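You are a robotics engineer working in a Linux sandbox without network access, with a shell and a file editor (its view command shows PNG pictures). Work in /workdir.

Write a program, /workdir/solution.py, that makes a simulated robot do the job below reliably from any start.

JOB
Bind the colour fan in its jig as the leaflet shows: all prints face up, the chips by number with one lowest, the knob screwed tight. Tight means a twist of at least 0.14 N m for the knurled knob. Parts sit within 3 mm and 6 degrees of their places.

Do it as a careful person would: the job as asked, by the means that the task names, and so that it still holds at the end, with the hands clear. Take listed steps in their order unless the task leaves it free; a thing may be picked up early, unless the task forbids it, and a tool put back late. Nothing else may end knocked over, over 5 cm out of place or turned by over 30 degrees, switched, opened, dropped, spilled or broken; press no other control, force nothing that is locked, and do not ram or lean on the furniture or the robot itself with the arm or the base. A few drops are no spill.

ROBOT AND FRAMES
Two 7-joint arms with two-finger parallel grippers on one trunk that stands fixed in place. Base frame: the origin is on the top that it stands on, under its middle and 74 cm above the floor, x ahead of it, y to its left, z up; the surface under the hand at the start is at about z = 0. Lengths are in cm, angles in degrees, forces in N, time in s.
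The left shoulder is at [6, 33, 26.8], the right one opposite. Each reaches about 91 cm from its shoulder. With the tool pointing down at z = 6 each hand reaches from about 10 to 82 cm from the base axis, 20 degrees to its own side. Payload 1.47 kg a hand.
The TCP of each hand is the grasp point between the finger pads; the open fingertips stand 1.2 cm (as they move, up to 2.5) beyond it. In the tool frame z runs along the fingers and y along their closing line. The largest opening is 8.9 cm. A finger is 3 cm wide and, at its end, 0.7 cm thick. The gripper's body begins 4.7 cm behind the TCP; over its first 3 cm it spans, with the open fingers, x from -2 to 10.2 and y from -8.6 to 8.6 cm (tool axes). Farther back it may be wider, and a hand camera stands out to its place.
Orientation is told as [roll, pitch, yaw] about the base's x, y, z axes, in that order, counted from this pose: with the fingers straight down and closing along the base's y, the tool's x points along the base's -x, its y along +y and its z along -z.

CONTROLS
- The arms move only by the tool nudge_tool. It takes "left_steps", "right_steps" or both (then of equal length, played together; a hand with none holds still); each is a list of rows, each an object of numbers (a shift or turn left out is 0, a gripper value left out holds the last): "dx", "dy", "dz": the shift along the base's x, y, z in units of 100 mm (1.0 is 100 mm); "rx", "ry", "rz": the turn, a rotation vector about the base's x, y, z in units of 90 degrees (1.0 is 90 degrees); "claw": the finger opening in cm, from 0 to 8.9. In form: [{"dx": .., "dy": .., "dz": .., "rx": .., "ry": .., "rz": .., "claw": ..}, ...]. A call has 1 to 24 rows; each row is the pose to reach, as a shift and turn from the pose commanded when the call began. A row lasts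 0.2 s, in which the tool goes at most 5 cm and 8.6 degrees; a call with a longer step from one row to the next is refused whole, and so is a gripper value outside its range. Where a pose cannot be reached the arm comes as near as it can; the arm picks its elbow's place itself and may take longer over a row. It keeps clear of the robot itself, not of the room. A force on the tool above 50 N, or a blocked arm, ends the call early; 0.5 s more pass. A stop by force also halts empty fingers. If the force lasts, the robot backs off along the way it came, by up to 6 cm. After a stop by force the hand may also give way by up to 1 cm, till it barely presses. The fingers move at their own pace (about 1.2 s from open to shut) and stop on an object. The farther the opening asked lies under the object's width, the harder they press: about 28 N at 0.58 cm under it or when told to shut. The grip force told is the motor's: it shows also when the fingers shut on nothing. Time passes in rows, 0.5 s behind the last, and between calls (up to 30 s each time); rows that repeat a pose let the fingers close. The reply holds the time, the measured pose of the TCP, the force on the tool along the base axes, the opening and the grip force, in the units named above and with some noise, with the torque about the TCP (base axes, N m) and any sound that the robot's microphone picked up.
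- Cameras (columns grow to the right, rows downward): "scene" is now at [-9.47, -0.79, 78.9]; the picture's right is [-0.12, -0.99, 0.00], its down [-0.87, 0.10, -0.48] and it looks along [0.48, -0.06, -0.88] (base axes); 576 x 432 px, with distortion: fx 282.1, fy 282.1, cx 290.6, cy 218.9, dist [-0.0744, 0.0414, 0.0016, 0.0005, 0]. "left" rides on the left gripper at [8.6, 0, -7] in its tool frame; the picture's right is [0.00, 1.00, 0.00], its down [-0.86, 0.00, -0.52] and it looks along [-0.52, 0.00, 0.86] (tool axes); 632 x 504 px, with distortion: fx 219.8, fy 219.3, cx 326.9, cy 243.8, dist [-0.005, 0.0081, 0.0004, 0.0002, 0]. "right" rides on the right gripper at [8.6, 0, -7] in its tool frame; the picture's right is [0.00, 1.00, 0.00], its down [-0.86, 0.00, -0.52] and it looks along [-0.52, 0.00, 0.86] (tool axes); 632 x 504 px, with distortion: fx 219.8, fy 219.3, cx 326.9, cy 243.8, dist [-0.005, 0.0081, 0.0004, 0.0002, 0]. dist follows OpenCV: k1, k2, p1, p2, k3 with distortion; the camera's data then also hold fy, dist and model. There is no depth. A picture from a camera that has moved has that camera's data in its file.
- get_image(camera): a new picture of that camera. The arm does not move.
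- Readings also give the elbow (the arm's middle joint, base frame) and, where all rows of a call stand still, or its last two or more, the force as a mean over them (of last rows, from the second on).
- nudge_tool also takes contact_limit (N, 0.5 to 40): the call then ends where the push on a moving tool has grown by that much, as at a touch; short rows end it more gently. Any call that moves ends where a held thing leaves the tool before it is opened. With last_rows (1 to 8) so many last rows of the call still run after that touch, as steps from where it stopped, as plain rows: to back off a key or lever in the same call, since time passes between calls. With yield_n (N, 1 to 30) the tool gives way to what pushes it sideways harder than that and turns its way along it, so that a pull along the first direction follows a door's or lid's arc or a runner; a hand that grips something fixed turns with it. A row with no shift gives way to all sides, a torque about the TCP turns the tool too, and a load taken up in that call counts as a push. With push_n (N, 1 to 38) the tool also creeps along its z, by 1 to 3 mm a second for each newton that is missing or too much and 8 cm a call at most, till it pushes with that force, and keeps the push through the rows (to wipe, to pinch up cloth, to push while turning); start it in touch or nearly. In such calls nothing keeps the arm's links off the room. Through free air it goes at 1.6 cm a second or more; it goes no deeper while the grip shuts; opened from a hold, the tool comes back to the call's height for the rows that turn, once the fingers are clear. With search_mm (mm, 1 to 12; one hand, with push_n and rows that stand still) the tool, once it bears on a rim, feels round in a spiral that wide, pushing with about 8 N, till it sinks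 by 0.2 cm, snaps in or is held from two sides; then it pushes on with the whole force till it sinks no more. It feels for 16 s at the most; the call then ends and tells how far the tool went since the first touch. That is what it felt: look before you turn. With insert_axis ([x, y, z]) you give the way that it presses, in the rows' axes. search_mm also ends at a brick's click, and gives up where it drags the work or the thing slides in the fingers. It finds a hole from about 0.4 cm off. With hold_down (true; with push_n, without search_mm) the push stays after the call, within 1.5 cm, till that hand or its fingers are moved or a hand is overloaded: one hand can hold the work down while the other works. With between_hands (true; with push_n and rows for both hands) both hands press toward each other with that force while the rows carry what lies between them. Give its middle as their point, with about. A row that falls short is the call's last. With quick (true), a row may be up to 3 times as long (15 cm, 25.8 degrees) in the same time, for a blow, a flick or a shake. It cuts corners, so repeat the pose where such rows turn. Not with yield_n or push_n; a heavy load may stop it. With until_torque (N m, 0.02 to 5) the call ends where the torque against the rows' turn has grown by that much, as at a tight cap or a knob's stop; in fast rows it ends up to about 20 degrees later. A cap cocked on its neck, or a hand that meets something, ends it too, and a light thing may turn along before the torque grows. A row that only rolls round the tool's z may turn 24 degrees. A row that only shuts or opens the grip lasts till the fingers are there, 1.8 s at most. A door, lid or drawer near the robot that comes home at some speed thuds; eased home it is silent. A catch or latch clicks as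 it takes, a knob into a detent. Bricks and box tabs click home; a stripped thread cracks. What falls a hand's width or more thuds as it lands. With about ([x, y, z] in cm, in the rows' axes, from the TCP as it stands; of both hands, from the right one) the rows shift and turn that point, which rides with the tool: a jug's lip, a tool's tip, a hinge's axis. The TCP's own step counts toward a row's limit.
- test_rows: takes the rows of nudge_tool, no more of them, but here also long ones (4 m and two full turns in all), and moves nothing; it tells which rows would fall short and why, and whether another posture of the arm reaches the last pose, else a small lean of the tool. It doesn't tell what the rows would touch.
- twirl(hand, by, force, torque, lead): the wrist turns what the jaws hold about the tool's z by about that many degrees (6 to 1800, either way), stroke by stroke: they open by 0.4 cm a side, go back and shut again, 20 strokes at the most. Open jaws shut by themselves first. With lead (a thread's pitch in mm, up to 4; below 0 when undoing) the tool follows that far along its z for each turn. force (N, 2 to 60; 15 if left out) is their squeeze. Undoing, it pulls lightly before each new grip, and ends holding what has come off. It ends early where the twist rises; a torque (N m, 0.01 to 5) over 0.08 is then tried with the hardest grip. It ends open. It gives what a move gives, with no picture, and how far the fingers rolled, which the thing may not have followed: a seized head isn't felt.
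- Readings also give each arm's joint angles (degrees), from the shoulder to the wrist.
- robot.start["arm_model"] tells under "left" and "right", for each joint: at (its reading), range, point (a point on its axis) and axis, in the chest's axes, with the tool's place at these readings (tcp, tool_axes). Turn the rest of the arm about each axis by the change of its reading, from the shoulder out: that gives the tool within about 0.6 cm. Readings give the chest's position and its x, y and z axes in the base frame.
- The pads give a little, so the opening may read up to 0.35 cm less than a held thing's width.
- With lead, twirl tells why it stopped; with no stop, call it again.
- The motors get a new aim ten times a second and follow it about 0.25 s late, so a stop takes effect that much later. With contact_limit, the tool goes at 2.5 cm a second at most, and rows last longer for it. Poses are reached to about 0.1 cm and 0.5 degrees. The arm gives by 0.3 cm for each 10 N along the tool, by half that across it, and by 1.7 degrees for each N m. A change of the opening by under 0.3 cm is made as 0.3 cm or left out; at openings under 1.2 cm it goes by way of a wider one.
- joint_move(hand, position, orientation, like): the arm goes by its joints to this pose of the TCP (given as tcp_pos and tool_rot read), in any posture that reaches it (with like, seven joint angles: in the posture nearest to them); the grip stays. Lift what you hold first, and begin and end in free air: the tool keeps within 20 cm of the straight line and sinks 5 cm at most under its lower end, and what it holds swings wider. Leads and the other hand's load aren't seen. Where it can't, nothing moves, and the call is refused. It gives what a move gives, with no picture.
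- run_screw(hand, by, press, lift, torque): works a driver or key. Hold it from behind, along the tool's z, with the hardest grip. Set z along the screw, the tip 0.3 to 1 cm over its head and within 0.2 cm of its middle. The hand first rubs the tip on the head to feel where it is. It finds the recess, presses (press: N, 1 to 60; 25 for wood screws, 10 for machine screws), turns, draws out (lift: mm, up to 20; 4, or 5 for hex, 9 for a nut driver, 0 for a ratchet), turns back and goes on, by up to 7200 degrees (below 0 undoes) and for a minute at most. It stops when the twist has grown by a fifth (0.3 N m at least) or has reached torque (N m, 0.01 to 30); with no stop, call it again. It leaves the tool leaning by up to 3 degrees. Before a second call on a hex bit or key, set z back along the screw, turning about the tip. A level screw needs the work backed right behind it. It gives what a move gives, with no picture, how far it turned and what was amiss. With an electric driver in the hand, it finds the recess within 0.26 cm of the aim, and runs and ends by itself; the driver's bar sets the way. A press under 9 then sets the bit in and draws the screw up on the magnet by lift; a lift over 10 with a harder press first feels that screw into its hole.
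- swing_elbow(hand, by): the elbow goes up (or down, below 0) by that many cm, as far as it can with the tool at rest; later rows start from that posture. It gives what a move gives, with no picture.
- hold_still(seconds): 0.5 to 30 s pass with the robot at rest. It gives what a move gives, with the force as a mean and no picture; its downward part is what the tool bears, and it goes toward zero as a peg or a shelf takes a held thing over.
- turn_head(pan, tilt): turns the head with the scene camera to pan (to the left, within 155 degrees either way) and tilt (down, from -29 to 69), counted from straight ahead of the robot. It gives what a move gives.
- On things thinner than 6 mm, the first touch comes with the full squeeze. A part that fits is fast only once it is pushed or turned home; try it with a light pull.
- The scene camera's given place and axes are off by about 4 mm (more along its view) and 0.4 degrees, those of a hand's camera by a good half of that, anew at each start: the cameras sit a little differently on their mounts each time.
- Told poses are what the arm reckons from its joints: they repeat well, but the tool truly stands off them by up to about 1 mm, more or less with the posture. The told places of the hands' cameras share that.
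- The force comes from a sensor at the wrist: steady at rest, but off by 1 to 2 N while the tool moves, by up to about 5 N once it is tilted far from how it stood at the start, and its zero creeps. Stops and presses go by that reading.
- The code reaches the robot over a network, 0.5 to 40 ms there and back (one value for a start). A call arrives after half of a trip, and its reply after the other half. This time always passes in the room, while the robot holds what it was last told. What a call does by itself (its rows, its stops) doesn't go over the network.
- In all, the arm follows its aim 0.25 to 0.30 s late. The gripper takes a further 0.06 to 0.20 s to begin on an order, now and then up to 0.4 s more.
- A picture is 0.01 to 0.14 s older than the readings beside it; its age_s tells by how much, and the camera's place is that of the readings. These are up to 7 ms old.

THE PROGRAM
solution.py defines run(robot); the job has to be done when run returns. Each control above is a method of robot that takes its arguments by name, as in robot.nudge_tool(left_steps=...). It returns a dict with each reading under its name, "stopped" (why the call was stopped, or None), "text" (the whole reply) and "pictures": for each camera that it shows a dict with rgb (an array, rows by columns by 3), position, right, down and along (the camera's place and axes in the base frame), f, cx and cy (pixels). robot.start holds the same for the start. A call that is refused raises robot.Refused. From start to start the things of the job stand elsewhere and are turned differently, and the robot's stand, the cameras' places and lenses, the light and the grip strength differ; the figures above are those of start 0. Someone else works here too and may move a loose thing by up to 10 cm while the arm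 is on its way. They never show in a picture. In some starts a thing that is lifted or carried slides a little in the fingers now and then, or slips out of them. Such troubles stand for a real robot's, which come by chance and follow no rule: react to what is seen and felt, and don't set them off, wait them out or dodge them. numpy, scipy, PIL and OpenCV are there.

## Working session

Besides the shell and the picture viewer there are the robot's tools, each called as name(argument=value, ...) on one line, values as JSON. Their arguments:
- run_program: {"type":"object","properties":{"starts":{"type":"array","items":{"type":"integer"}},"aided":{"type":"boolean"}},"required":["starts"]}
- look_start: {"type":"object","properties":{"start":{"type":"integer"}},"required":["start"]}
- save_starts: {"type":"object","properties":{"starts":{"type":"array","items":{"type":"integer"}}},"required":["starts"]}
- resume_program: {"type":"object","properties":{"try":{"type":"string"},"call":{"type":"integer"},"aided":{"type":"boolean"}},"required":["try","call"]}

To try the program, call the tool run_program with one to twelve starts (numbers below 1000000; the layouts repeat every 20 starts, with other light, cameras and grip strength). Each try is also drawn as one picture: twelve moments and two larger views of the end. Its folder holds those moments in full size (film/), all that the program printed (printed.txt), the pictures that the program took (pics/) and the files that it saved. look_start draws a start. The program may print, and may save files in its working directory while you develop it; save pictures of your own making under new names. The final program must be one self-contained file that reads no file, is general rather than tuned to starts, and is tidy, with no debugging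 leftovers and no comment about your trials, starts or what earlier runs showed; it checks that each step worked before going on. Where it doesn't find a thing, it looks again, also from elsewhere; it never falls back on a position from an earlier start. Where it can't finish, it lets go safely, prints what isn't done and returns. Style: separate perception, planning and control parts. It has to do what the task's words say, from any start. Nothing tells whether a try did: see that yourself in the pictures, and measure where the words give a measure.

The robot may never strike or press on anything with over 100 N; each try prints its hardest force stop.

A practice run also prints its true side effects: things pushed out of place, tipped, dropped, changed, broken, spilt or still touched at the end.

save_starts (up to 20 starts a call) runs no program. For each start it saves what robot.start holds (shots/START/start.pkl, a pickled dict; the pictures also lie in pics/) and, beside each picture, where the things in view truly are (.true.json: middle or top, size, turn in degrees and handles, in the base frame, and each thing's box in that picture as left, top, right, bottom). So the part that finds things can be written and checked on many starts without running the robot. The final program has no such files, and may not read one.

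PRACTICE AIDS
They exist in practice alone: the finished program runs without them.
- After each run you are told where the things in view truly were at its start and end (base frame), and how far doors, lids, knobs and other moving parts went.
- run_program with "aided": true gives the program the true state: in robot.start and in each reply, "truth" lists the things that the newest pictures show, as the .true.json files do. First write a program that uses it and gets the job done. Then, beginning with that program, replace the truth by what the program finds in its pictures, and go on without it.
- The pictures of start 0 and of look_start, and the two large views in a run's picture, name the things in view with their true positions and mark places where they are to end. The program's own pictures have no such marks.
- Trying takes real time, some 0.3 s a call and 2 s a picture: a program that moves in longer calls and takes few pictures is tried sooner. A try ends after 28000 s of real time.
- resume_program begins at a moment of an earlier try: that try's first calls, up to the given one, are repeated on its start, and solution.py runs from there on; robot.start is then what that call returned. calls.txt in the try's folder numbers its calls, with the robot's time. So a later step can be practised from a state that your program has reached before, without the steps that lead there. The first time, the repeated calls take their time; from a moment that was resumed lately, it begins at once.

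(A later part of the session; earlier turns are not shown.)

```bash
cd /workdir; cat src/80_job.py; cat devlog.py; cat dev.py; cat hl.sh sl.sh st.py
```

```text
# =============================================================================
# Control: the job
# =============================================================================

class Job:
    """Takes the steps in order, each with a check and with further attempts."""

    def __init__(self, robot):
        self.robot = robot
        self.readings = dict(robot.start)
        self.left, self.right = (Hand(robot, side, self.readings) for side in ("left", "right"))
        self.steps = assembly_steps()
        self.done = 0
        self.room = None
        self.busy = None
        self.overviews = {}
        self.last_seen = None

    def run(self):
        self.prepare()
        for step in self.steps[self.done:]:
            log('=========', step.part.name); checkpoint(self)  #dev
            self.install(step)
            self.room.add(step)
            self.done += 1

    def prepare(self):
        self.room = Room(self.find_jig())
        self.park(self.left)
        for hand, side in ((self.right, -1), (self.left, 1)):
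            self.calibrate(hand)
            for x, y in OVERVIEWS[:2]:
                self.overview(x, y * side)

    # ---- moving about ----

    def hands_for(self, point):
        """The hands that may go to a point, the nearer first."""
        aside = point[1] - self.room.jig[1, 3]
        hands = (self.left, self.right) if aside > 4 else (self.right, self.left)
        return hands if abs(aside) < 12 else hands[:1]

    def park(self, hand):
        side = 1 if hand is self.left else -1
        pose = frame((self.room.jig[0, 3] + 3, self.room.jig[1, 3] + 31 * side, 16), tool_axes(0))
        self.swing(hand, pose, self.room.posture_for(hand.arm, [pose], hand.opening))
        self.busy = None

    def swing(self, hand, pose, angles):
        """Takes an empty hand to a pose by way of the posture above it."""
        if angles is None:
            raise Mishap(f"the {hand.side} hand has no way to its place")
        hand.go(aloft(hand.pose))
        if not self.room.swing_is_clear(hand.arm, hand.angles, angles, hand.opening):
            back = [shifted(aloft(end), (-6, 0, 10)) for end in (hand.pose, pose)]
            hand.go(back[0])
            hand.swing_to(back[1], hand.arm.follow(angles, path_through(aloft(pose), back[1:], 4.0, 15.0))[-1])
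        hand.swing_to(aloft(pose), angles)
        hand.go(pose)

    def travel(self, hand, pose, angles):
        if self.busy not in (None, hand):
            self.park(self.busy)
        self.busy = hand
        self.swing(hand, pose, angles)

    def look_from(self, point, yaws, hands=None):
        """A picture with the TCP at a point and the camera toward the first yaw that can be had."""
        for hand, yaw, lean in product(hands or self.hands_for(point), yaws, (0, 15)):
            pose = frame(point, tool_axes(yaw, lean))
            angles = self.room.posture_for(hand.arm, [pose], hand.opening)
            if angles is not None:
                self.travel(hand, pose, angles)
                return hand.look()
        return None

    # ---- finding things ----

    def find_jig(self):
        def pictures():
            yield from (View(self.readings["pictures"][camera]) for camera in ("right", "left", "scene"))
            for hand, x, y in ((self.left, 30, 24), (self.right, 28, -8), (self.right, 22, -20), (self.left, 24, 16)):
                pose = frame((x, y, 30), tool_axes(0))
                hand.swing_to(pose, hand.arm.posture(pose, 30 if hand is self.left else 0))
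                yield hand.look()
        for view in pictures():
            pose, quality = best_of(Jig().find(view))
            log('jig', pose, quality)  #dev
            if quality > 0.75:
                return pose
        raise Mishap("the jig is not to be seen")

    def calibrate(self, hand):
        """Learns from the empty jig how the hand's camera sits, and where the jig is for this arm."""
        jig, views = self.room.jig, []
        for yaw, x, height in ((0, 0, 20), (0, -1, 11), (65, -2, 12), (-65, -2, 12), (0, -4, 9.5)):
            views.append(self.look_from(apply(jig, (x, 0, height)), yaws_near(heading(jig) + yaw, 20), [hand]))
            if len(views) == 1:
                jig, _ = Jig().fit(views, jig, doubt=0.6, tries=12)
        hand.mount, hand.jig, quality = Jig().calibrate(views, jig)
        log('CALIB', hand.side, hand.mount, hand.jig, quality)  #dev
        if quality < 0.6:
            raise Mishap(f"the {hand.side} camera does not make out the jig")
        self.room.jig = hand.jig

    def overview(self, x, y):
        """A picture from over a place (from the jig), which is kept for the search of later parts."""
        view = self.look_from(apply(self.room.jig, (x, y, 17)), yaws_near(0, 90))
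        if view is not None:
            self.overviews[x, y] = view
        return view

    def guesses(self, part):
        """Poses at which a part may be, the likeliest first, each with whether it is plainly seen there."""
        if self.last_seen is not None:
            yield self.last_seen, False
        places = [(x, y * side) for x, y in OVERVIEWS for side in ((-1, 1) if y else (1,))]
        at_hand = list(self.overviews.values()) if self.last_seen is None else []
        for views in chain([at_hand], ([self.overview(*place)] for place in places)):
            doubtful = []
            for rest, view in product(part.rests, filter(None, views)):
                pose, quality = best_of(part.find(view, rest))
                log('locate', part.name, view.number, pose, quality)  #dev
                if quality > 0.7:
                    yield pose, rest == RAIL_TOP and self.last_seen is None
                elif quality > part.likely:
                    doubtful.append((pose, quality))
            if doubtful:
                yield best_of(doubtful)[0], False
        for y, x in product((0, -10, 10, -20, 20, -30, 30, -40, 40), (3, -5, 12)):
            yield self.room.jig @ level(x, y, RAIL_TOP), False

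    def locate(self, part):
        """How a part lies. Only one that is plainly seen on its rails needs no closer look."""
        searched = []
        for guess, plain in self.guesses(part):
            if plain:
                return guess
            if all(distance(guess, other) > 3 for other in searched):
                searched.append(guess)
                pose, quality = self.inspect(part, guess)
                if quality > part.likely and distance(pose, raised(guess, pose[2, 3])) > 3.5:
                    pose, quality = self.inspect(part, pose)
                if quality > part.sure:
                    return pose
        raise Unfinished(f"the {part.name} is not to be found")

    def inspect(self, part, guess):
        """The pose of a part near a guess, by pictures from several sides, and its quality."""
        point = np.r_[guess[:2, 3], np.clip(guess[2, 3], RACK_TOP, BED_TOP + 3) + part.look_height]
        views = list(filter(None, [self.look_from(point, yaws_near(yaw, 35)) for yaw in (70, -70, 0)]))
        if not views:
            return guess, 0.0
        pose, quality = part.survey(views, guess)
        log('inspect', part.name, guess, '->', pose, quality)  #dev
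        return part.bedded(views, pose, self.room.rests(part, pose)), quality

    # ---- one step ----

    def install(self, step):
        """Looks at the part before each attempt. If it can't be taken where it lies, it is dragged."""
        self.last_seen = pose = None
        misses = drags = 0
        for attempt in range(ATTEMPTS):
            try:
                before, pose = pose, self.locate(step.part)
                self.last_seen = pose
                if step.drops_home and step.is_home(self.room.jig, pose):
                    return
                if before is not None and distance(before, pose) > 1.5:
                    misses = drags = 0
                if misses < 3 + drags:
                    if self.put_in(step, pose, attempt):
                        return
                    if self.turn(step, pose, misses):
                        continue
                drags += 1
                self.drag(step, pose, drags - 1)
            except Mishap as mishap:
                print(f"{step.part.name}: {mishap}")
                log('MISHAP', step.part.name, str(mishap))  #dev
                misses += isinstance(mishap, Miss)
                self.recover(step)
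        raise Unfinished(f"the {step.part.name} could not be put in place")

    def recover(self, step):
        """Frees the busy hand, and notes where its part is to be looked for."""
        hand = self.busy
        if hand is None or hand.held is None:
            return
        with suppress(Mishap):
            if hand.holds():
                self.put_back(step, hand)
        pose, hand.held = hand.pose @ hand.held, None
        seat = step.place(hand.jig, step.seat)
        if distance(raised(pose, 0), raised(seat, 0)) < 1:
            self.last_seen = seat
        else:
            self.last_seen = raised(between(pose, hand.taken_at, 3 / max(distance(pose, hand.taken_at), 3)), RAIL_TOP)
        hand.set_opening(max(hand.opening, step.width + 1.2))

    def put_back(self, step, hand):
        """Lowers what the hand holds to where it was taken."""
        above = shifted(hand.taken_at @ inverse(hand.held), UP)
        hand.move(*self.way(step, hand, above))
        hand.press(shifted(above, -1.3 * UP))

    def way(self, step, hand, goal):
        return self.room.way(hand.arm, hand.pose, goal, apply(hand.held, step.part.hull), step.opening)

    def fetch(self, step, hand, pose, take, leave):
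        """Takes the part with the tool at `take`, if the arm can go on to `leave`; tells whether it can."""
        if not all(self.room.is_clear(tool, step.opening) for tool in (take, leave)):
            return False
        way = self.room.way(hand.arm, take, leave, apply(inverse(take) @ pose, step.part.hull), step.opening)
        angles = self.room.posture_for(hand.arm, [take, *way], step.opening)
        if angles is None:
            return False
        log('fetch', hand.side, pose, 'take', take, 'leave', leave)  #dev
        hand.set_opening(step.opening)
        self.travel(hand, shifted(take, 4.5 * UP), angles)
        fitted, quality = step.part.refit([hand.look()], pose)
        log('confirm', step.part.name, pose, '->', fitted, quality)  #dev
        if quality < step.part.likely:
            raise Mishap("it is not where it was seen")
        correction = level(*fitted[:2, 3], 0, turn_between(pose, fitted)[2]) @ level(*-pose[:2, 3], 0)
        self.take(hand, correction @ pose, correction @ take, step.width)
        return True

    def put_in(self, step, pose, attempt):
        """Takes the part to its place, if it lies fit for that; tells whether it did."""
        for hand, (variant, grip) in product(self.hands_for(pose[:3, 3]), step.grasps(pose, attempt)):
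            if self.fetch(step, hand, variant, variant @ grip, step.place(hand.jig, step.seat + 0.6) @ grip):
                if isinstance(step, KnobStep):
                    self.unscrew(step, hand)
                self.insert(step, hand)
                self.last_seen = step.place(hand.jig, step.seat)
                if isinstance(step, KnobStep):
                    self.tighten(hand)
                self.check(step, hand)
                return True
        return False

    def turn(self, step, pose, attempt):
        """Puts the part down at a free spot so that it lies better, if it can be taken; tells whether it did."""
        for (take, leave), hand in product(step.transfers(pose, self.room, attempt), self.hands_for(pose[:3, 3])):
            if self.fetch(step, hand, pose, take, leave):
                hand.go(*self.way(step, hand, shifted(leave, UP)))
                hand.press(shifted(leave, -0.4 * UP))
                self.last_seen = hand.pose @ hand.held
                hand.release(step.opening)
                hand.go(shifted(hand.pose, 5 * UP))
                return True
        return False

    def drag(self, step, pose, attempt):
        """Bears lightly on the part with the fingertips and draws it to where it may be taken."""
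        for shift, press, hand in product(rolled(self.room.escapes(pose), attempt), step.presses(pose),
                                          self.hands_for(pose[:3, 3])):
            angles = self.room.posture_for(hand.arm, [press, shifted(press, shift / 2), shifted(press, shift)], 0.0)
            if angles is not None:
                log('drag', hand.side, press, shift)  #dev
                hand.set_opening(0.0)
                self.travel(hand, shifted(press, UP * (np.ptp(apply(pose, step.part.hull)[:, 2]) + 0.5)), angles)
                hand.press(shifted(press, -0.5 * UP), stride=0.25)
                hand.move(hand.pose, hand.pose, hand.pose, push_n=DRAG_FORCE)
                hand.move(shifted(hand.pose, shift), stride=0.28, push_n=DRAG_FORCE, contact_limit=4)
                self.last_seen = shifted(pose, (hand.pose[:3, 3] - press[:3, 3]) * (1, 1, 0))
                hand.go(shifted(hand.pose, 3 * UP))
                hand.set_opening(step.opening)
                return

    def take(self, hand, pose, tool, width):
        """Goes down around a part and grips it. The fingertips sink as they shut: if they have met
        the ground, that presses them on it, and keeps them from riding up over a thin part."""
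        hand.go(shifted(tool, 1.6 * UP))
        hand.press(tool, stride=0.2)
        if hand.pose[2, 3] > tool[2, 3] + 0.5:
            raise Miss("something is in the way of the fingers")
        hand.grip(pose, width)

    def insert(self, step, hand):
        """Carries the held part over its place and lowers it there."""
        def tool_at(underside, aside=(0, 0)):
            return step.place(hand.jig, underside) @ level(*aside, 0) @ inverse(hand.held)
        hand.go(*self.way(step, hand, tool_at(step.entry + 0.6)))
        for count, aside in enumerate(step.probes):
            view = self.gauge(step, hand)
            if isinstance(step, PostStep) and count == 0:
                hand.jig = Jig().aim(view, hand.jig)
            if self.lower(step, hand, tool_at(step.entry + 0.35, aside), tool_at(step.seat)[2, 3]):
                return
            hand.go(shifted(hand.pose, 0.7 * UP))
            hand.go(tool_at(step.entry + 0.6))
        raise Mishap("it does not go down in its place")

    def lower(self, step, hand, start, height):
        """Lowers the tool from a pose to a height; tells whether the held part went home."""
        hand.go(start)
        eye = apply(hand.held, (POCKET_X - step.x, 0, -step.part.base))
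        start = shifted(hand.pose, apply(start, eye) - apply(hand.pose, eye))
        low = raised(start, height)
        low = shifted(low, UP * max(0.0, self.room.stack_top + 0.1 - fingertip_height(low)))
        if not self.room.is_clear(low, hand.opening):
            raise Mishap("it has slid too far in the fingers")
        entered = raised(start, max(low[2, 3], start[2, 3] - 1.7))
        if not hand.press(start, entered) and entered[2, 3] > low[2, 3]:
            hand.press(low, stride=0.3)
        underside = apply(hand.pose, eye)[2]
        log('insert', 'underside', underside, 'short', hand.pose[2, 3] - low[2, 3], inverse(hand.jig @ level(POCKET_X, 0, 0)) @ hand.pose @ hand.held @ level(POCKET_X - step.x, 0, 0))  #dev
        return hand.pose[2, 3] < low[2, 3] + 0.2 or (isinstance(step, KnobStep) and underside < POST_TOP - 0.2)

    def gauge(self, step, hand):
        """Measures how the part sits in the fingers; returns the picture."""
        view = hand.look()
        pose, quality = step.part.in_hand(view, hand.pose @ hand.held)
        log('gauge', inverse(hand.pose @ hand.held) @ pose, quality)  #dev
        if quality < step.part.likely:
            raise Mishap("it is not seen in the fingers")
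        hand.held = inverse(hand.pose) @ pose
        return view

    def check(self, step, hand):
        """Lets go, and looks whether the part lies in its place."""
        hand.release(step.opening)
        hand.go(shifted(hand.pose, UP * (POST_TOP + 1.0 - fingertip_height(hand.pose))))
        seat = step.place(hand.jig, step.seat)
        pose, quality = step.part.seated([hand.look()], seat)
        log('check', inverse(seat) @ pose, quality)  #dev
        if quality < step.part.likely or not step.is_home(hand.jig, pose):
            pose, quality = self.inspect(step.part, seat)
        if quality < step.part.likely or not step.is_home(hand.jig, pose):
            raise Mishap("it does not lie in its place")

    # ---- the knob ----

    def unscrew(self, step, hand):
        """Frees the held knob from the post, if that is where it was taken."""
        if distance(hand.taken_at, step.place(hand.jig, step.seat)) < 1.3:
            hand.call("twirl", hand=hand.side, by=-1800, lead=-THREAD_PITCH_MM, force=30)

    def tighten(self, hand):
        """Screws the knob down until two calls in a row end at the full twist."""
        hand.held, tight = None, 0
        for _ in range(8):
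            reply = hand.call("twirl", hand=hand.side, by=720, torque=KNOB_TWIST, lead=THREAD_PITCH_MM, force=15)
            tight = tight + 1 if "torque" in (reply["stopped"] or "") else 0
            if tight == 2:
                return
            hand.go(frame(apply(hand.jig, (POCKET_X, 0, hand.pose[2, 3])), tool_axes(heading(hand.pose))))
        raise Mishap("it does not come tight")

    # ---- the end ----

    def finish(self):
        """Leaves both hands empty and clear of the work."""
        if self.busy is not None:
            self.recover(self.steps[min(self.done, len(self.steps) - 1)])
            self.park(self.busy)


def run(robot):
    job = Job(robot)
    try:
        job.run()
        print("The fan is bound and the knob is tight.")
    except (Mishap, Unfinished) as trouble:
        print(f"Stopped: {trouble}. Not done: {', '.join(step.part.name for step in job.steps[job.done:])}.")
    try:
        job.finish()
    except Mishap as trouble:
        print(f"The hands could not be parked: {trouble}.")
# ---- development only ----
import pickle as _pk, time as _tm
_LOG=open('log.txt','w')
def log(*a):
    print(*[P(x) if getattr(x,'shape',0)==(4,4) else np.round(x,2).tolist() if isinstance(x,(np.ndarray,float)) else x for x in a],file=_LOG,flush=True)
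def P(pose):
    return '(%.2f %.2f %.2f | %s)'%(*pose[:3,3],' '.join('%.1f'%a for a in Rotation.from_matrix(pose[:3,:3]).as_euler('xyz',degrees=True)))
_N=[0,0]
_call0=Hand.call
def _call(self,control,**a):
    _N[0]+=1
    try: r=_call0(self,control,**a)
    except Mishap as e:
        log('  #%d'%_N[0],self.side,control,'REFUSED',str(e)[:300]); raise
    s=self.side
    extra=[l for l in r['text'].split('\n') if not l.startswith(('left_','right_','clock','chest','head pan','left joints','right joints','stopped in'))]
    log('  #%d'%_N[0],s[0],control[:5],{k:v for k,v in a.items() if not k.endswith('steps') and k not in('like','hand','position','orientation')} or '','t',r['clock'],*r[s+'_tcp_pos'],'|',*r[s+'_tool_rot'],'F',*r[s+'_force'],'Tz',r[s+'_wrist_torque'][2],'gap',r[s+'_finger_gap'],r[s+'_finger_force'],'q',*np.round(r[s+'_joint angles']).astype(int).tolist(),'STOP' if r['stopped'] else '',(r['stopped'] or '').replace('the force on the tool changed by as much as was asked','TOUCH').replace("; the commanded pose now lies on the row's line, as far along as the tool got",'')[:200],' '.join(extra)[:400])
    return r
Hand.call=_call
_look0=Hand.look
def _look(self,name=''):
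    _N[0]+=1; _N[1]+=1
    v=_look0(self); v.number=_N[1]
    d={k:x for k,x in v.__dict__.items() if k not in('pixels','rgb','free','tones','brass')}; d['png']=cv2.imencode('.png',v.rgb)[1]; d['opening']=self.opening; d['side']=self.side
    _pk.dump(d,open('v%03d.pkl'%_N[1],'wb')); log('  #%d'%_N[0],'look',self.side,'v%03d'%_N[1],name)
    return v
Hand.look=_look
def resumed(robot,s):
    rd=_pk.load(open(f'/workdir/shots/{s}/start.pkl','rb')); L,R=Hand(robot,'left',rd),Hand(robot,'right',rd)
    log('start keys',list(robot.start.keys())); R.call('hold_still',seconds=0.5)
    return L,R

_run0=run
def run(robot):
    import traceback
    t=_tm.process_time()
    try: _run0(robot)
    except Exception: print(traceback.format_exc()[-900:])
    print('cpu %.0f calls %d looks %d'%(_tm.process_time()-t,_N[0],_N[1]))

import os as _os
def checkpoint(job):
    _pk.dump(dict(done=job.done,room=job.room.__dict__,busy=job.busy and job.busy.side,hands={h.side:(h.mount,h.jig,h.camera) for h in (job.left,job.right)},call=_N[0]),open('ck%02d.pkl'%job.done,'wb'))
def resume_from(folder,done,start):
    """Replaces Job's start by a saved state."""
    def init(self,robot):
        self.robot=robot; self.readings=_pk.load(open(f'/workdir/shots/{start}/start.pkl','rb'))
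        self.left,self.right=(Hand(robot,s,self.readings) for s in('left','right'))
        ck=_pk.load(open(f'/workdir/runs/{folder}/ck{done:02d}.pkl','rb'))
        self.steps=assembly_steps(); self.done=ck['done']; self.overviews={}; self.last_seen=None
        self.room=Room(ck['room']['jig']); self.room.__dict__.update(ck['room'])
        for h in (self.left,self.right): h.mount,h.jig,h.camera=ck['hands'][h.side]
        self.busy=ck['busy'] and getattr(self,ck['busy'])
        self.readings.update({k:v for k,v in robot.start.items() if k!='arm_model'}); self.right.call('hold_still',seconds=0.5)
    Job.__init__=init; Job.prepare=lambda self:None
import glob,pickle,json,sys,time,os
exec(''.join(open(f).read() for f in sorted(glob.glob('/workdir/src/*.py'))))
from tools_montage import montage
from tr import truth
np.set_printoptions(precision=2,suppress=True,linewidth=160)
def _tool(d,h): return frame(d[h+'_tcp_pos'],Rotation.from_euler('xyz',d[h+'_tool_rot'],degrees=True).as_matrix()@TOOL_DOWN)
_c, _s = np.cos(np.radians(31.13)), np.sin(np.radians(31.13))
CAM0 = np.array([[0, -_c, -_s, 8.57], [1, 0, 0, 0], [0, -_s, _c, -7.06], [0, 0, 0, 1]])
def exv(run,n,mount=None,gap=8.89):
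    d=pickle.load(open(f'runs/{run}/ex_{n}.pkl','rb')); h,p=list(d['pictures'].items())[0]
    v=View(p,mount)
    if 'last' in d: return v.ride_on(_tool(d['last'],h),d['last'][h+'_finger_gap'],7)
    return v.ride_on(v.told@inverse(CAM0),gap,8)
def stv(s,h):
    d=pickle.load(open(f'shots/{s}/start.pkl','rb')); v=View(d['pictures'][h])
    return v if h=='scene' else v.ride_on(_tool(d,h),8.89,8)
def rv(run,n,mount=None):
    run=glob.glob(f'runs/{run}*')[0]
    d=pickle.load(open(f'{run}/v{n:03d}.pkl','rb')); v=View.__new__(View); v.__dict__.update(d)
    v.rgb=cv2.imdecode(d['png'],1); v.pixels=v.rgb.astype(np.float32); v.free=np.ones(v.rgb.shape[:2],np.uint8)
    v.findings={}; v.brightness=float(np.median(v.pixels[:300:4, ::4]))
    if mount is not None: v.pose=v.told@mount
    return v.ride_on(v.tool,d['opening'])
def P(pose):
    return '(%.2f %.2f %.2f | %s)'%(*pose[:3,3],' '.join('%.1f'%a for a in Rotation.from_matrix(pose[:3,:3]).as_euler('xyz',degrees=True)))
def draw(view,pix=(),sc=1,crop=None,mask=False,at=None):
    im=view.rgb[...,::-1].copy()
    if mask: im[view.free==0,2]=200
    o=np.zeros(2)
    if crop is not None:
        crop=np.array(crop)
        c=(np.vstack(pix).mean(0) if at is None else np.array(at)).round().astype(int); o=np.maximum(c-crop,0); im=im[o[1]:o[1]+2*crop[1],o[0]:o[0]+2*crop[0]]
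        if im.size==0: im=np.zeros((2*crop[1],2*crop[0],3),np.uint8)
    im=cv2.resize(im,None,fx=sc,fy=sc,interpolation=cv2.INTER_CUBIC)
    for k,Q in enumerate(pix):
        for p in Q:
            q=((p-o+0.5)*sc-0.5).round().astype(int)
            if 0<=q[0]<im.shape[1] and 0<=q[1]<im.shape[0]: cv2.circle(im,tuple(map(int,q)),1 if sc>1.5 else 0,[(0,255,0),(255,0,255),(0,255,255),(255,255,0)][k%4],-1)
    return im
def label(im,t): cv2.putText(im,str(t),(3,14),0,0.5,(0,0,0),3); cv2.putText(im,str(t),(3,14),0,0.5,(0,255,255),1); return im
def grid(view,pose,x0,x1,y0,y1,ppc,step=0.5,gamma=1):
    xs=np.arange(x1,x0,-1/ppc);ys=np.arange(y1,y0,-1/ppc)
    im=view.flatten(pose,xs,ys)[0][...,::-1]; im=(255*(im/255)**gamma).astype(np.uint8).copy()
    for x in np.arange(np.ceil(x0/step)*step,x1,step):
        r=int(round((x1-x)*ppc)); cv2.line(im,(0,r),(10,r),(0,255,0),1); cv2.putText(im,f'{x:g}',(12,r+4),0,0.35,(0,255,0),1)
    for y in np.arange(np.ceil(y0/step)*step,y1,step):
        r=int(round((y1-y)*ppc)); cv2.line(im,(r,0),(r,10),(0,255,0),1); cv2.putText(im,f'{y:g}',(r-10,22),0,0.35,(0,255,0),1)
    return im

COL='red orange yellow green teal blue purple pink brown grey silver white'.split()
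TN=['back cover']+[c+' chip' for c in COL]+['title cover']
#!/bin/bash
# hl.sh run start from-pattern to-pattern [cols]
f=$(ls -d runs/$1*_start$2)/log.txt
sed -E 's/ q -?[0-9]+ -?[0-9]+ -?[0-9]+ -?[0-9]+ -?[0-9]+ -?[0-9]+ -?[0-9]+//; s/\{.contact_limit.: 3\}/CL/; s/ Tz [-0-9.]+//; s/ +/ /g; s/stopped in row//; s/\((left|right) hand\)//; s/; the commanded pose is now the measured one//' $f | awk -v p="$3" -v e="$4" 'on&&e!=""&&index($0,e){exit} index($0,p){on=1} on' | cut -c1-${5:-170}
#!/bin/bash
# sl.sh run start [from-pattern] [lines]: short log
f=$(ls -d runs/$1*_start$2)/log.txt
sed -E 's/ q -?[0-9]+ -?[0-9]+ -?[0-9]+ -?[0-9]+ -?[0-9]+ -?[0-9]+ -?[0-9]+//; s/\{.contact_limit.: 3\}/CL/; s/ +/ /g' $f | awk -v p="$3" 'index($0,p){on=1} on' | head -${4:-60} | cut -c1-${5:-190}
import re,sys,glob,numpy as np
for f in sorted(glob.glob(f'runs/{sys.argv[1]}*/log.txt')):
    part=''; out=[]; Q={}
    for l in open(f):
        if l.startswith('====='): part=l[10:].strip()
        a=list(map(float,re.findall(r'-?\d+\.\d+',l)))
        kind='strip' if 'chip' in part or 'cover' in part else part
        if l.startswith(('gauge','check','confirm')): Q.setdefault(l.split()[0]+':'+kind,[]).append(a[-1])
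        if l.startswith('gauge') and (max(abs(a[0]),abs(a[1]),abs(a[2]))>0.25 or max(map(abs,a[3:6]))>2): out.append(f'{part} {l.strip()}')
        if l.startswith('check') and (max(abs(a[0]),abs(a[1]),abs(a[2]))>0.3 or max(map(abs,a[3:6]))>2): out.append(f'{part} {l.strip()}')
        if l.startswith('insert') and 'short' in l:
            s=float(re.search(r'short (-?[\d.]+)',l).group(1))
            if s>0.2 and not (part=='knob' and s<0.95): out.append(f'{part} {l.strip()}')
        if 'STOP' in l and not re.search('TOUCH|torque asked',l) or 'REFUSED' in l or 'out of reach' in l: out.append(part+' '+re.sub(r' F .* (STOP|REFUSED)',r' \1',l.strip())[:170])
    print(f.split('/')[1],'minq',' '.join(f'{k}={min(v):.2f}' for k,v in Q.items() if min(v)<0.75))
    for o in out[:12]: print('    ',o)
```

```bash
cd /workdir; for s in 0 3 13 2; do echo "=== $s"; grep -nE "CHAOS|RESULT|MISHAP|^drag|^fetch|=====" runs/024_start$s/log.txt | cut -c1-190 | head -40; done
```

```text
=== 0
50:========= post
65:RESULT post (9.67 -32.59 1.20 | 0.0 0.0 1.5) 0.81
66:fetch right (40.92 -38.62 1.20 | 0.0 0.0 1.7) take (40.92 -38.62 6.20 | 180.0 0.0 1.7) leave (26.68 -6.07 7.10 | 180.0 0.0 0.4)
77:CHAOS drop post (-4.07 -0.37 7.87 | 0.4 0.3 0.3)
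80:MISHAP post CHAOS
95:RESULT post (-4.08 0.37 3.15 | 113.7 18.5 -122.5) 0.67
96:fetch right (27.01 -5.72 3.15 | 113.7 18.5 -122.2) take (24.61 -3.69 3.85 | 180.0 0.0 139.8) leave (43.58 -2.87 3.01 | 180.0 0.0 90.3)
103:MISHAP post it is not where it was seen
112:RESULT post (-4.10 0.41 2.89 | 107.3 15.3 -126.4) 0.65
163:RESULT post (2.02 -24.26 2.28 | 88.0 1.1 -86.3) 0.38
202:RESULT post (7.32 6.31 0.87 | 0.0 0.0 -5.4) 0.31
227:RESULT post (-0.34 27.02 1.20 | 0.0 0.0 92.9) 0.47
242:RESULT post (-0.68 27.00 1.02 | 9.6 -2.8 94.7) 0.4
257:RESULT post (21.23 -2.34 2.83 | 109.5 2.5 -8.0) 0.35
271:RESULT post (17.93 -16.24 4.14 | 109.6 0.7 159.3) 0.27
285:RESULT post (-6.65 -1.50 0.63 | 105.8 -8.0 -160.8) 0.32
299:RESULT post (21.13 -10.18 1.69 | 84.4 -0.5 -175.1) 0.34
314:RESULT post (-4.10 -0.61 2.35 | 97.5 -1.6 -141.0) 0.39
328:RESULT post (-3.85 -0.17 2.72 | 93.1 -0.0 -141.3) 0.44
342:RESULT post (21.39 13.05 1.97 | 98.1 -1.0 -179.3) 0.37
357:RESULT post (3.59 -25.07 2.26 | 88.4 -4.5 -86.0) 0.53
371:RESULT post (3.57 -25.15 2.27 | 88.0 2.5 -88.0) 0.47
385:RESULT post (-5.22 -24.76 2.72 | 92.3 3.3 86.7) 0.35
399:RESULT post (20.17 -19.45 2.47 | 110.6 3.1 177.2) 0.4
414:RESULT post (2.45 19.75 1.20 | 0.0 0.0 -5.5) 0.25
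428:RESULT post (-4.31 25.57 1.71 | 92.3 -0.3 91.1) 0.21
442:RESULT post (21.03 22.20 2.21 | 97.8 0.7 -3.7) 0.43
457:RESULT post (3.71 -33.67 2.18 | 89.8 -3.1 -80.2) 0.41
471:RESULT post (-2.86 -27.34 2.24 | 88.9 -7.7 85.9) 0.31
485:RESULT post (21.46 -18.78 2.24 | 99.1 -22.1 140.3) 0.44
500:RESULT post (0.88 28.74 1.72 | 76.6 2.5 -88.7) 0.43
514:RESULT post (-5.33 30.08 1.64 | 0.0 0.0 -4.1) 0.29
528:RESULT post (21.53 22.51 2.00 | 105.2 0.8 -6.4) 0.38
543:RESULT post (1.11 -34.22 3.10 | 125.7 -10.6 -170.6) 0.38
557:RESULT post (-7.77 -34.67 2.85 | 106.4 -2.8 -175.0) 0.32
571:RESULT post (0.63 -34.18 1.84 | 123.2 6.0 -127.4) 0.41
586:RESULT post (1.33 28.78 2.61 | 90.9 3.0 -88.5) 0.36
600:RESULT post (-17.22 38.57 1.48 | 111.4 1.2 -137.4) 0.33
614:RESULT post (8.87 32.96 2.88 | 100.7 -3.3 -88.0) 0.2
=== 3
50:========= post
65:RESULT post (10.04 -32.42 1.20 | 0.0 0.0 -0.6) 0.8
66:fetch right (40.95 -28.37 1.20 | 0.0 0.0 -0.5) take (40.95 -28.37 6.20 | 180.0 0.0 -0.5) leave (26.67 4.05 7.10 | 180.0 0.0 -0.4)
77:CHAOS drop post (-1.98 -4.99 7.86 | -0.1 -0.0 0.2)
80:MISHAP post CHAOS
95:RESULT post (-1.45 -7.11 4.50 | 106.6 -12.3 -169.2) 0.45
133:RESULT post (-2.45 -26.73 2.43 | 92.3 -2.7 82.8) 0.38
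186:RESULT post (20.61 6.45 2.00 | 98.6 13.3 25.9) 0.36
205:RESULT post (5.50 0.27 2.75 | 99.2 7.8 -96.2) 0.49
219:RESULT post (-4.63 0.45 1.69 | -5.3 -7.6 0.5) 0.46
233:RESULT post (22.44 -7.45 3.01 | 89.0 2.7 -172.9) 0.51
246:RESULT post (22.00 -6.31 2.65 | 101.1 11.1 -5.0) 0.45
259:RESULT post (3.20 -9.95 1.94 | 6.2 -8.2 0.4) 0.53
273:RESULT post (-5.47 -9.89 1.93 | 0.0 0.0 1.3) 0.42
287:RESULT post (21.72 -7.55 1.47 | 93.8 -1.7 -1.0) 0.35
302:RESULT post (3.71 2.01 1.80 | 88.9 -2.4 -86.6) 0.34
316:RESULT post (-7.37 5.76 1.65 | 92.6 -4.2 -2.8) 0.28
330:RESULT post (21.16 6.64 1.40 | 81.8 -7.2 5.8) 0.42
345:RESULT post (4.27 -24.53 2.55 | 85.8 2.9 -91.7) 0.48
359:RESULT post (4.13 -25.62 2.49 | 94.2 0.7 -90.4) 0.52
373:RESULT post (-4.24 -26.82 2.63 | 98.0 -0.3 81.5) 0.38
387:RESULT post (21.46 -14.78 1.03 | 94.5 -6.8 -2.4) 0.48
405:RESULT post (22.10 -15.04 3.14 | 107.2 -9.8 -174.4) 0.44
420:RESULT post (3.47 19.93 1.76 | 3.2 -8.8 -1.3) 0.19
434:RESULT post (-0.69 28.44 2.68 | 89.2 -7.6 -82.3) 0.33
448:RESULT post (21.31 17.63 2.50 | 104.1 1.2 -6.9) 0.37
463:RESULT post (4.21 -26.64 3.00 | 96.3 8.0 -94.5) 0.51
472:RESULT post (4.13 -25.62 2.47 | 94.4 4.3 -90.7) 0.48
485:RESULT post (-4.88 -29.77 1.95 | 0.0 0.0 -0.2) 0.41
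499:RESULT post (6.76 -4.56 -0.25 | 0.0 0.0 0.6) 0.57
513:RESULT post (6.61 -4.81 0.33 | 0.0 0.0 -1.8) 0.39
528:RESULT post (2.63 21.38 2.54 | 94.7 -4.3 92.9) 0.3
542:RESULT post (-0.36 24.89 1.97 | 87.9 -0.7 -84.6) 0.34
556:RESULT post (6.38 4.76 -0.19 | 11.2 -1.4 -3.9) 0.48
570:RESULT post (5.02 -1.95 1.88 | 86.0 1.5 -96.5) 0.36
585:RESULT post (1.55 -33.62 2.92 | 123.8 -17.6 -165.9) 0.39
599:RESULT post (-7.14 -34.55 2.73 | 108.2 5.8 -165.5) 0.38
613:RESULT post (16.94 -19.02 1.20 | 0.0 0.0 0.5) 0.61
627:RESULT post (22.17 -15.00 1.47 | 88.1 6.0 -172.2) 0.43
642:RESULT post (-1.73 31.81 2.11 | 124.6 -7.1 -83.7) 0.32
=== 13
51:========= post
66:RESULT post (7.92 -32.73 1.20 | 0.0 0.0 1.7) 0.81
67:fetch right (38.72 -23.90 1.20 | 0.0 0.0 1.6) take (38.72 -23.90 6.20 | 180.0 0.0 1.6) leave (26.64 8.95 7.10 | 180.0 0.0 0.0)
78:CHAOS drop post (-2.65 -4.40 7.83 | 0.3 -0.2 0.4)
81:MISHAP post CHAOS
96:RESULT post (-2.84 -7.32 1.75 | 106.6 4.2 -69.0) 0.58
178:RESULT post (5.46 -0.42 2.12 | 91.6 -0.4 -106.4) 0.48
192:RESULT post (-4.58 0.09 2.00 | 0.0 0.0 0.3) 0.31
206:RESULT post (20.71 -2.10 1.50 | 99.9 3.4 2.9) 0.35
220:RESULT post (-2.94 -7.40 1.46 | 100.1 1.3 -71.7) 0.49
234:RESULT post (-3.02 -7.41 0.89 | 89.4 -1.4 -70.3) 0.63
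248:RESULT post (-2.95 -7.37 0.85 | 95.3 -1.3 -68.1) 0.65
249:fetch right (27.90 1.48 0.85 | 95.3 -1.3 -68.2) take (24.76 0.22 2.54 | 180.0 0.0 -158.1) leave (43.37 12.21 2.54 | 180.0 0.0 89.9)
257:MISHAP post the right hand was stopped on its way
271:RESULT post (-2.77 -6.94 0.78 | 95.2 0.3 -67.7) 0.58
353:RESULT post (2.93 0.10 2.44 | 0.0 0.0 1.0) 0.27
367:RESULT post (-4.59 0.07 1.89 | -9.2 -7.7 3.7) 0.33
381:RESULT post (20.14 2.98 1.26 | 74.6 -1.4 12.5) 0.38
395:RESULT post (-2.72 -7.28 1.83 | 102.4 1.0 -67.5) 0.54
409:RESULT post (-2.57 -7.19 0.45 | 87.1 -3.2 -67.5) 0.66
410:fetch right (28.28 1.66 0.45 | 87.1 -3.2 -67.6) take (25.14 0.38 2.62 | -180.0 0.0 -157.7) leave (43.37 12.22 3.01 | 180.0 0.0 89.9)
418:MISHAP post something is in the way of the fingers
432:RESULT post (-2.59 -7.08 0.54 | 84.9 -6.2 -63.7) 0.59
516:RESULT post (5.40 -0.44 2.06 | 92.1 -0.8 -107.4) 0.42
530:RESULT post (-4.55 0.09 2.00 | 0.0 0.0 2.5) 0.3
544:RESULT post (21.09 -1.97 1.61 | 92.3 0.1 2.0) 0.38
558:RESULT post (-2.76 -7.29 1.68 | 106.0 2.9 -69.6) 0.57
572:RESULT post (-3.07 -7.29 1.09 | 86.2 8.5 -67.1) 0.63
586:RESULT post (-3.09 -7.27 1.71 | 104.6 0.9 -65.9) 0.58
600:RESULT post (12.28 -10.17 1.96 | 0.0 0.0 2.4) 0.37
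615:RESULT post (0.04 0.81 3.16 | 101.7 -1.2 -93.2) 0.29
629:RESULT post (-5.41 0.55 2.55 | 94.9 2.0 94.4) 0.51
644:RESULT post (-5.38 0.54 2.52 | 95.8 -2.8 95.0) 0.61
659:RESULT post (19.68 11.37 2.12 | 95.7 -9.8 8.5) 0.47
674:RESULT post (19.82 14.96 3.41 | 124.2 -8.7 -176.4) 0.57
689:RESULT post (-0.75 -31.57 2.51 | 112.5 22.9 -7.0) 0.37
703:RESULT post (1.56 -25.01 2.60 | 85.0 -2.1 -89.0) 0.37
717:RESULT post (21.19 -19.24 2.47 | 109.7 -2.0 177.1) 0.4
732:RESULT post (8.52 20.25 2.00 | 78.2 0.4 94.4) 0.26
746:RESULT post (-5.25 26.61 2.22 | 89.2 3.7 94.9) 0.28
=== 2
50:========= post
65:RESULT post (5.02 -32.62 1.20 | 0.0 0.0 53.4) 0.78
66:fetch right (30.65 -38.72 1.20 | 0.0 0.0 -36.9) take (30.65 -38.72 6.20 | 180.0 0.0 -36.9) leave (21.64 -5.96 7.10 | 180.0 0.0 0.4)
77:CHAOS drop post (-2.08 -8.44 7.83 | -0.0 -0.1 -9.5)
80:MISHAP post CHAOS
95:RESULT post (-1.85 -8.32 0.00 | 0.0 0.0 59.4) 0.78
96:fetch right (23.92 -14.38 0.00 | 0.0 0.0 -120.9) take (23.92 -14.38 5.00 | -180.0 0.0 -120.9) leave (21.64 -5.96 7.10 | 180.0 0.0 0.4)
135:========= back cover
140:fetch left (34.46 28.44 2.30 | 0.0 0.0 -3.4) take (34.96 28.41 4.15 | 180.0 0.0 -3.4) leave (26.06 -6.07 4.75 | 180.0 0.0 -0.3)
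152:CHAOS drop back cover (0.59 3.36 8.02 | -0.3 0.1 -0.3)
155:MISHAP back cover CHAOS
165:RESULT back cover (1.32 4.26 1.30 | 0.0 0.0 16.8) 0.82
166:drag left (26.90 -0.95 3.80 | 180.0 0.0 106.5) [6.0, -0.03, 0.0]
183:RESULT back cover (1.64 4.19 1.30 | 0.0 0.0 16.2) 0.83
184:drag right (27.47 -1.89 3.80 | 180.0 0.0 105.9) [-6.0, 0.03, -0.0]
203:RESULT back cover (1.38 4.28 1.30 | 0.0 0.0 16.1) 0.86
204:drag left (27.22 -1.80 3.80 | 180.0 0.0 105.8) [0.01, 2.5, 0.0]
221:RESULT back cover (1.43 4.48 1.30 | 0.0 0.0 16.1) 0.87
222:drag left (27.27 -1.59 3.80 | 180.0 0.0 105.7) [0.01, 2.5, 0.0]
239:RESULT back cover (1.51 4.71 1.30 | 0.0 0.0 15.8) 0.85
240:drag left (27.35 -1.37 3.80 | 180.0 0.0 105.4) [6.0, -0.03, 0.0]
257:RESULT back cover (1.72 4.61 1.30 | 0.0 0.0 15.7) 0.88
258:drag right (27.56 -1.47 3.80 | 180.0 0.0 105.3) [-6.0, 0.03, -0.0]
277:RESULT back cover (1.48 4.74 1.30 | 0.0 0.0 15.7) 0.91
278:drag left (27.01 -0.18 3.80 | 180.0 0.0 15.4) [-0.02, -3.0, -0.0]
295:RESULT back cover (1.52 4.31 1.30 | 0.0 0.0 15.6) 0.84
296:drag left (27.36 -1.77 3.80 | 180.0 0.0 105.3) [0.01, 2.5, 0.0]
313:RESULT back cover (1.51 4.70 1.30 | 0.0 0.0 15.3) 0.91
314:drag left (27.35 -1.37 3.80 | 180.0 0.0 105.0) [6.0, -0.03, 0.0]
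331:RESULT back cover (1.82 4.64 1.30 | 0.0 0.0 15.1) 0.89
332:drag right (27.66 -1.44 3.80 | 180.0 0.0 104.8) [-6.0, 0.03, -0.0]
351:RESULT back cover (1.59 4.68 1.30 | 0.0 0.0 15.1) 0.91
352:drag left (27.43 -1.40 3.80 | 180.0 0.0 104.8) [0.01, 2.5, 0.0]
369:RESULT back cover (1.62 5.00 1.30 | 0.0 0.0 14.7) 0.93
370:drag left (27.46 -1.07 3.80 | 180.0 0.0 104.4) [0.01, 2.5, 0.0]
387:RESULT back cover (1.69 5.15 1.30 | 0.0 0.0 14.7) 0.93
388:drag left (27.53 -0.93 3.80 | 180.0 0.0 104.4) [6.0, -0.03, 0.0]
405:RESULT back cover (2.03 5.07 1.30 | 0.0 0.0 14.7) 0.9
406:drag right (27.88 -1.01 3.80 | 180.0 0.0 104.4) [-6.0, 0.03, -0.0]
425:RESULT back cover (1.80 5.12 1.30 | 0.0 0.0 14.7) 0.92
```

```bash
cd /workdir; sed -n 166,178p runs/024_start2/log.txt | cut -c1-260; echo; sed -n 248,258p runs/024_start13/log.txt | cut -c1-260; echo;  sed -n 409,419p runs/024_start13/log.txt | cut -c1-260; grep -nE "CHAOS|RESULT|MISHAP|^drag|^fetch|=====" runs/024_start2/log.txt | cut -c1-150 | sed -n 41,75p
```

```text
drag left (26.90 -0.95 3.80 | 180.0 0.0 106.5) [6.0, -0.03, 0.0]
  #131 l nudge  t 177.8 27.15 0.12 14.97 | 0.0 -0.1 174.8 F 0.2 -0.3 -0.3 Tz 0.0 gap 0.0 20.9 q 24 -10 33 140 8 49 46   
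  #132 l joint  t 180.9 26.91 -0.97 13.99 | 0.0 0.0 -73.2 F 0.3 -0.4 -0.4 Tz 0.0 gap 0.0 20.8 q 38 -7 20 140 3 47 163   
  #133 l nudge  t 182.2 26.86 -0.93 4.6 | 0.2 0.0 -73.9 F 0.2 -0.2 -0.2 Tz 0.01 gap 0.0 20.3 q 37 7 20 144 -6 30 169   
  #134 l nudge {'contact_limit': 3} t 183.8 26.93 -0.98 3.76 | -0.1 0.3 -73.3 F 0.2 -0.3 -0.3 Tz 0.01 gap 0.0 20.8 q 38 9 20 144 -6 29 170 STOP stopped in row 6 (left hand): TOUCH 
  #135 l nudge {'push_n': 4.0} t 185.2 26.94 -1.0 3.74 | -0.1 0.2 -73.4 F -0.7 1.2 2.9 Tz -0.01 gap 0.0 19.4 q 38 9 20 144 -6 28 170   
  #136 l nudge {'push_n': 4.0, 'contact_limit': 4} t 186.2 27.09 -1.04 3.76 | -0.1 0.1 -73.5 F -0.1 0.1 0.1 Tz 0.01 gap 0.0 20.1 q 38 9 20 143 -6 28 169 STOP stopped in row 3 (left hand): TOUCH 
  #137 l nudge  t 187.2 27.08 -1.03 6.71 | -0.1 0.1 -73.5 F 0.2 -0.1 -0.3 Tz 0.0 gap 0.0 20.7 q 37 4 21 143 -2 34 166   
  #138 l nudge  t 188.9 27.1 -1.03 6.71 | -0.1 0.1 -73.5 F 0.1 -0.1 -0.3 Tz 0.0 gap 5.08 0.0 q 37 4 21 143 -2 34 166   
  #139 l nudge  t 190.2 27.04 -1.04 14.09 | -0.1 0.1 -73.5 F 0.1 -0.1 -0.4 Tz 0.01 gap 5.08 0.1 q 37 -6 21 139 3 47 162   
  #140 l joint  t 191.8 27.33 -1.94 14.33 | -0.2 0.1 -115.1 F 0.3 -0.2 -0.7 Tz 0.01 gap 5.08 0.1 q 29 -5 29 137 3 48 121   
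  #141 look left v032 
  #142 l joint  t 195.4 27.34 -1.9 14.28 | 0.0 -0.1 105.0 F 0.3 -0.1 -0.4 Tz 0.0 gap 5.08 0.0 q 36 -5 23 137 3 48 -18   

RESULT post (-2.95 -7.37 0.85 | 95.3 -1.3 -68.1) 0.65
fetch right (27.90 1.48 0.85 | 95.3 -1.3 -68.2) take (24.76 0.22 2.54 | 180.0 0.0 -158.1) leave (43.37 12.21 2.54 | 180.0 0.0 89.9)
  #195 r nudge  t 265.4 25.77 -1.16 13.06 | 0.1 0.3 174.9 F -0.2 0.3 0.0 Tz 0.01 gap 2.96 0.0 q 59 -10 -1 145 -1 45 64   
  #196 r nudge  t 266.3 25.77 -1.19 13.99 | 0.0 0.4 174.9 F -0.5 0.1 -0.6 Tz 0.01 gap 2.96 0.1 q 59 -11 -1 144 -1 46 64   
  #197 r joint  t 271.1 24.8 0.23 14.01 | 0.1 0.0 21.9 F -0.9 -0.2 -0.4 Tz 0.01 gap 2.96 0.1 q 64 -10 -3 143 -1 46 -141   
  #198 r nudge  t 272.3 24.69 0.19 7.01 | 0.1 0.0 21.8 F -0.3 0.4 -0.1 Tz 0.01 gap 2.96 0.1 q 63 0 -3 147 0 33 -141   
  #199 look right v054 
confirm post (27.90 1.48 0.85 | 95.3 -1.3 -68.2) -> (27.93 1.54 0.85 | 95.3 -1.2 -69.4) 0.65
  #200 r nudge  t 273.4 24.73 0.31 4.46 | -0.4 0.5 20.9 F -0.6 -0.2 0.9 Tz 0.01 gap 2.96 0.1 q 63 5 -3 147 0 29 -140 STOP stopped in row 2 (right hand): the force on the tool passed its limit at 50 N (the readings are from after the stop); the commanded pose i
MISHAP post the right hand was stopped on its way
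  #201 r nudge  t 274.8 24.73 0.22 14.0 | -0.4 0.4 20.9 F -0.1 0.3 -0.7 Tz 0.01 gap 2.96 0.0 q 62 -9 -2 142 0 47 -140   stops so far: 1, the hardest at 50 N

RESULT post (-2.57 -7.19 0.45 | 87.1 -3.2 -67.5) 0.66
fetch right (28.28 1.66 0.45 | 87.1 -3.2 -67.6) take (25.14 0.38 2.62 | -180.0 0.0 -157.7) leave (43.37 12.22 3.01 | 180.0 0.0 89.9)
  #313 r nudge  t 431.9 28.11 1.56 14.02 | 0.0 0.2 175.1 F -0.4 0.1 -0.7 Tz 0.0 gap 2.96 0.1 q 47 -4 10 137 1 47 62   stops so far: 1, the hardest at 50 N
  #314 r joint  t 436.7 25.09 0.36 14.02 | -0.2 -0.1 22.3 F -0.6 0.4 -0.5 Tz 0.01 gap 2.96 0.1 q 58 -9 2 142 0 47 -142   stops so far: 1, the hardest at 50 N
  #315 r nudge  t 437.8 25.22 0.4 7.16 | 0.2 0.1 22.2 F -0.4 0.3 -0.5 Tz 0.01 gap 2.96 0.1 q 57 0 3 146 0 34 -143   stops so far: 1, the hardest at 50 N
  #316 look right v087 
confirm post (28.28 1.66 0.45 | 87.1 -3.2 -67.6) -> (28.18 1.68 0.45 | 87.0 -3.1 -65.3) 0.54
  #317 r nudge  t 438.9 25.04 0.32 4.18 | 0.3 0.0 24.2 F -0.4 0.2 -0.5 Tz 0.01 gap 2.96 0.1 q 57 5 3 147 0 28 -144   stops so far: 1, the hardest at 50 N
  #318 r nudge {'contact_limit': 3} t 440.5 25.05 0.32 3.67 | -0.2 0.2 24.7 F -0.3 0.5 0.3 Tz 0.01 gap 2.96 0.2 q 57 6 3 147 -1 27 -144 STOP stopped in row 5 (right hand): TOUCH stops so far: 1, the hardest at 50 N
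MISHAP post something is in the way of the fingers
  #319 r nudge  t 441.9 25.08 0.24 14.0 | -0.1 0.2 24.7 F -0.6 0.1 -0.8 Tz 0.01 gap 2.96 0.0 q 56 -9 4 142 1 47 -145   stops so far: 1, the hardest at 50 N
426:drag left (27.64 -0.96 3.80 | 180.0 0.0 104.3) [0.01, 2.5, 0.0]
443:RESULT back cover (1.86 5.34 1.30 | 0.0 0.0 14.4) 0.92
444:drag left (27.71 -0.74 3.80 | 180.0 0.0 104.0) [0.01, 2.5, 0.0]
461:RESULT back cover (1.92 5.67 1.28 | -16.2 4.1 13.1) 0.96
462:fetch left (27.76 -0.41 1.28 | -16.2 4.1 12.7) take (26.26 -0.21 3.19 | -163.2 15.1 -161.6) leave (24.01 -6.06 4.78 | 180.0 20.0 179.7)
497:RESULT back cover (-0.18 0.07 2.26 | 2.9 0.3 1.5) 0.8
498:========= chip 1
500:fetch right (23.66 -27.28 2.24 | 0.0 0.0 -6.6) take (24.67 -27.40 4.17 | 180.0 12.0 -6.6) leave (26.69 -5.94 5.07 | 180.0 12.0 0.4)
509:CHAOS drop chip 1 (-0.33 -0.48 8.02 | 0.1 -0.2 -0.1)
512:MISHAP chip 1 CHAOS
522:RESULT chip 1 (-0.26 0.07 2.54 | 0.0 0.0 1.7) 0.88
523:========= chip 2
527:fetch left (19.56 16.03 2.24 | 0.0 0.0 -3.2) take (20.05 16.00 4.15 | 180.0 0.0 -3.2) leave (26.06 -6.07 5.29 | 180.0 0.0 -0.3)
537:CHAOS drop chip 2 (-1.46 4.55 8.03 | 0.1 0.0 -0.7)
540:MISHAP chip 2 CHAOS
550:RESULT chip 2 (-1.49 4.56 1.24 | 0.0 0.0 1.8) 0.99
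551:drag left (24.35 -1.50 3.74 | 180.0 0.0 91.5) [6.0, -0.03, 0.0]
568:RESULT chip 2 (-1.18 4.40 1.24 | 0.0 0.0 1.8) 0.99
569:drag left (24.66 -1.66 3.74 | 180.0 0.0 91.5) [-6.0, 0.03, -0.0]
586:RESULT chip 2 (-1.34 4.28 1.24 | 0.0 0.0 1.8) 0.96
587:drag left (24.49 -1.78 3.74 | 180.0 0.0 91.4) [0.01, 2.5, 0.0]
604:RESULT chip 2 (-1.24 4.49 1.24 | 0.0 0.0 1.6) 0.97
605:drag left (24.60 -1.57 3.74 | 180.0 0.0 91.3) [0.01, 2.5, 0.0]
622:RESULT chip 2 (-1.09 4.61 1.24 | 0.0 0.0 1.4) 0.94
623:drag left (24.75 -1.45 3.74 | 180.0 0.0 91.0) [6.0, -0.03, 0.0]
640:RESULT chip 2 (-0.91 4.51 1.24 | 0.0 0.0 1.5) 0.97
641:drag left (24.93 -1.56 3.74 | 180.0 0.0 91.2) [-6.0, 0.03, -0.0]
658:RESULT chip 2 (-1.07 4.29 1.24 | 0.0 0.0 1.6) 0.97
659:drag left (24.77 -1.77 3.74 | 180.0 0.0 91.2) [0.01, 2.5, 0.0]
676:RESULT chip 2 (-1.02 4.55 1.24 | 0.0 0.0 1.3) 0.95
677:drag left (24.82 -1.52 3.74 | 180.0 0.0 91.0) [0.01, 2.5, 0.0]
694:RESULT chip 2 (-0.90 4.88 1.24 | 0.0 0.0 0.8) 0.98
695:drag left (24.94 -1.19 3.74 | 180.0 0.0 90.4) [6.0, -0.03, 0.0]
712:RESULT chip 2 (-0.53 4.72 1.24 | 0.0 0.0 0.6) 0.92
713:drag left (25.31 -1.35 3.74 | 180.0 0.0 90.3) [-6.0, 0.03, -0.0]
```

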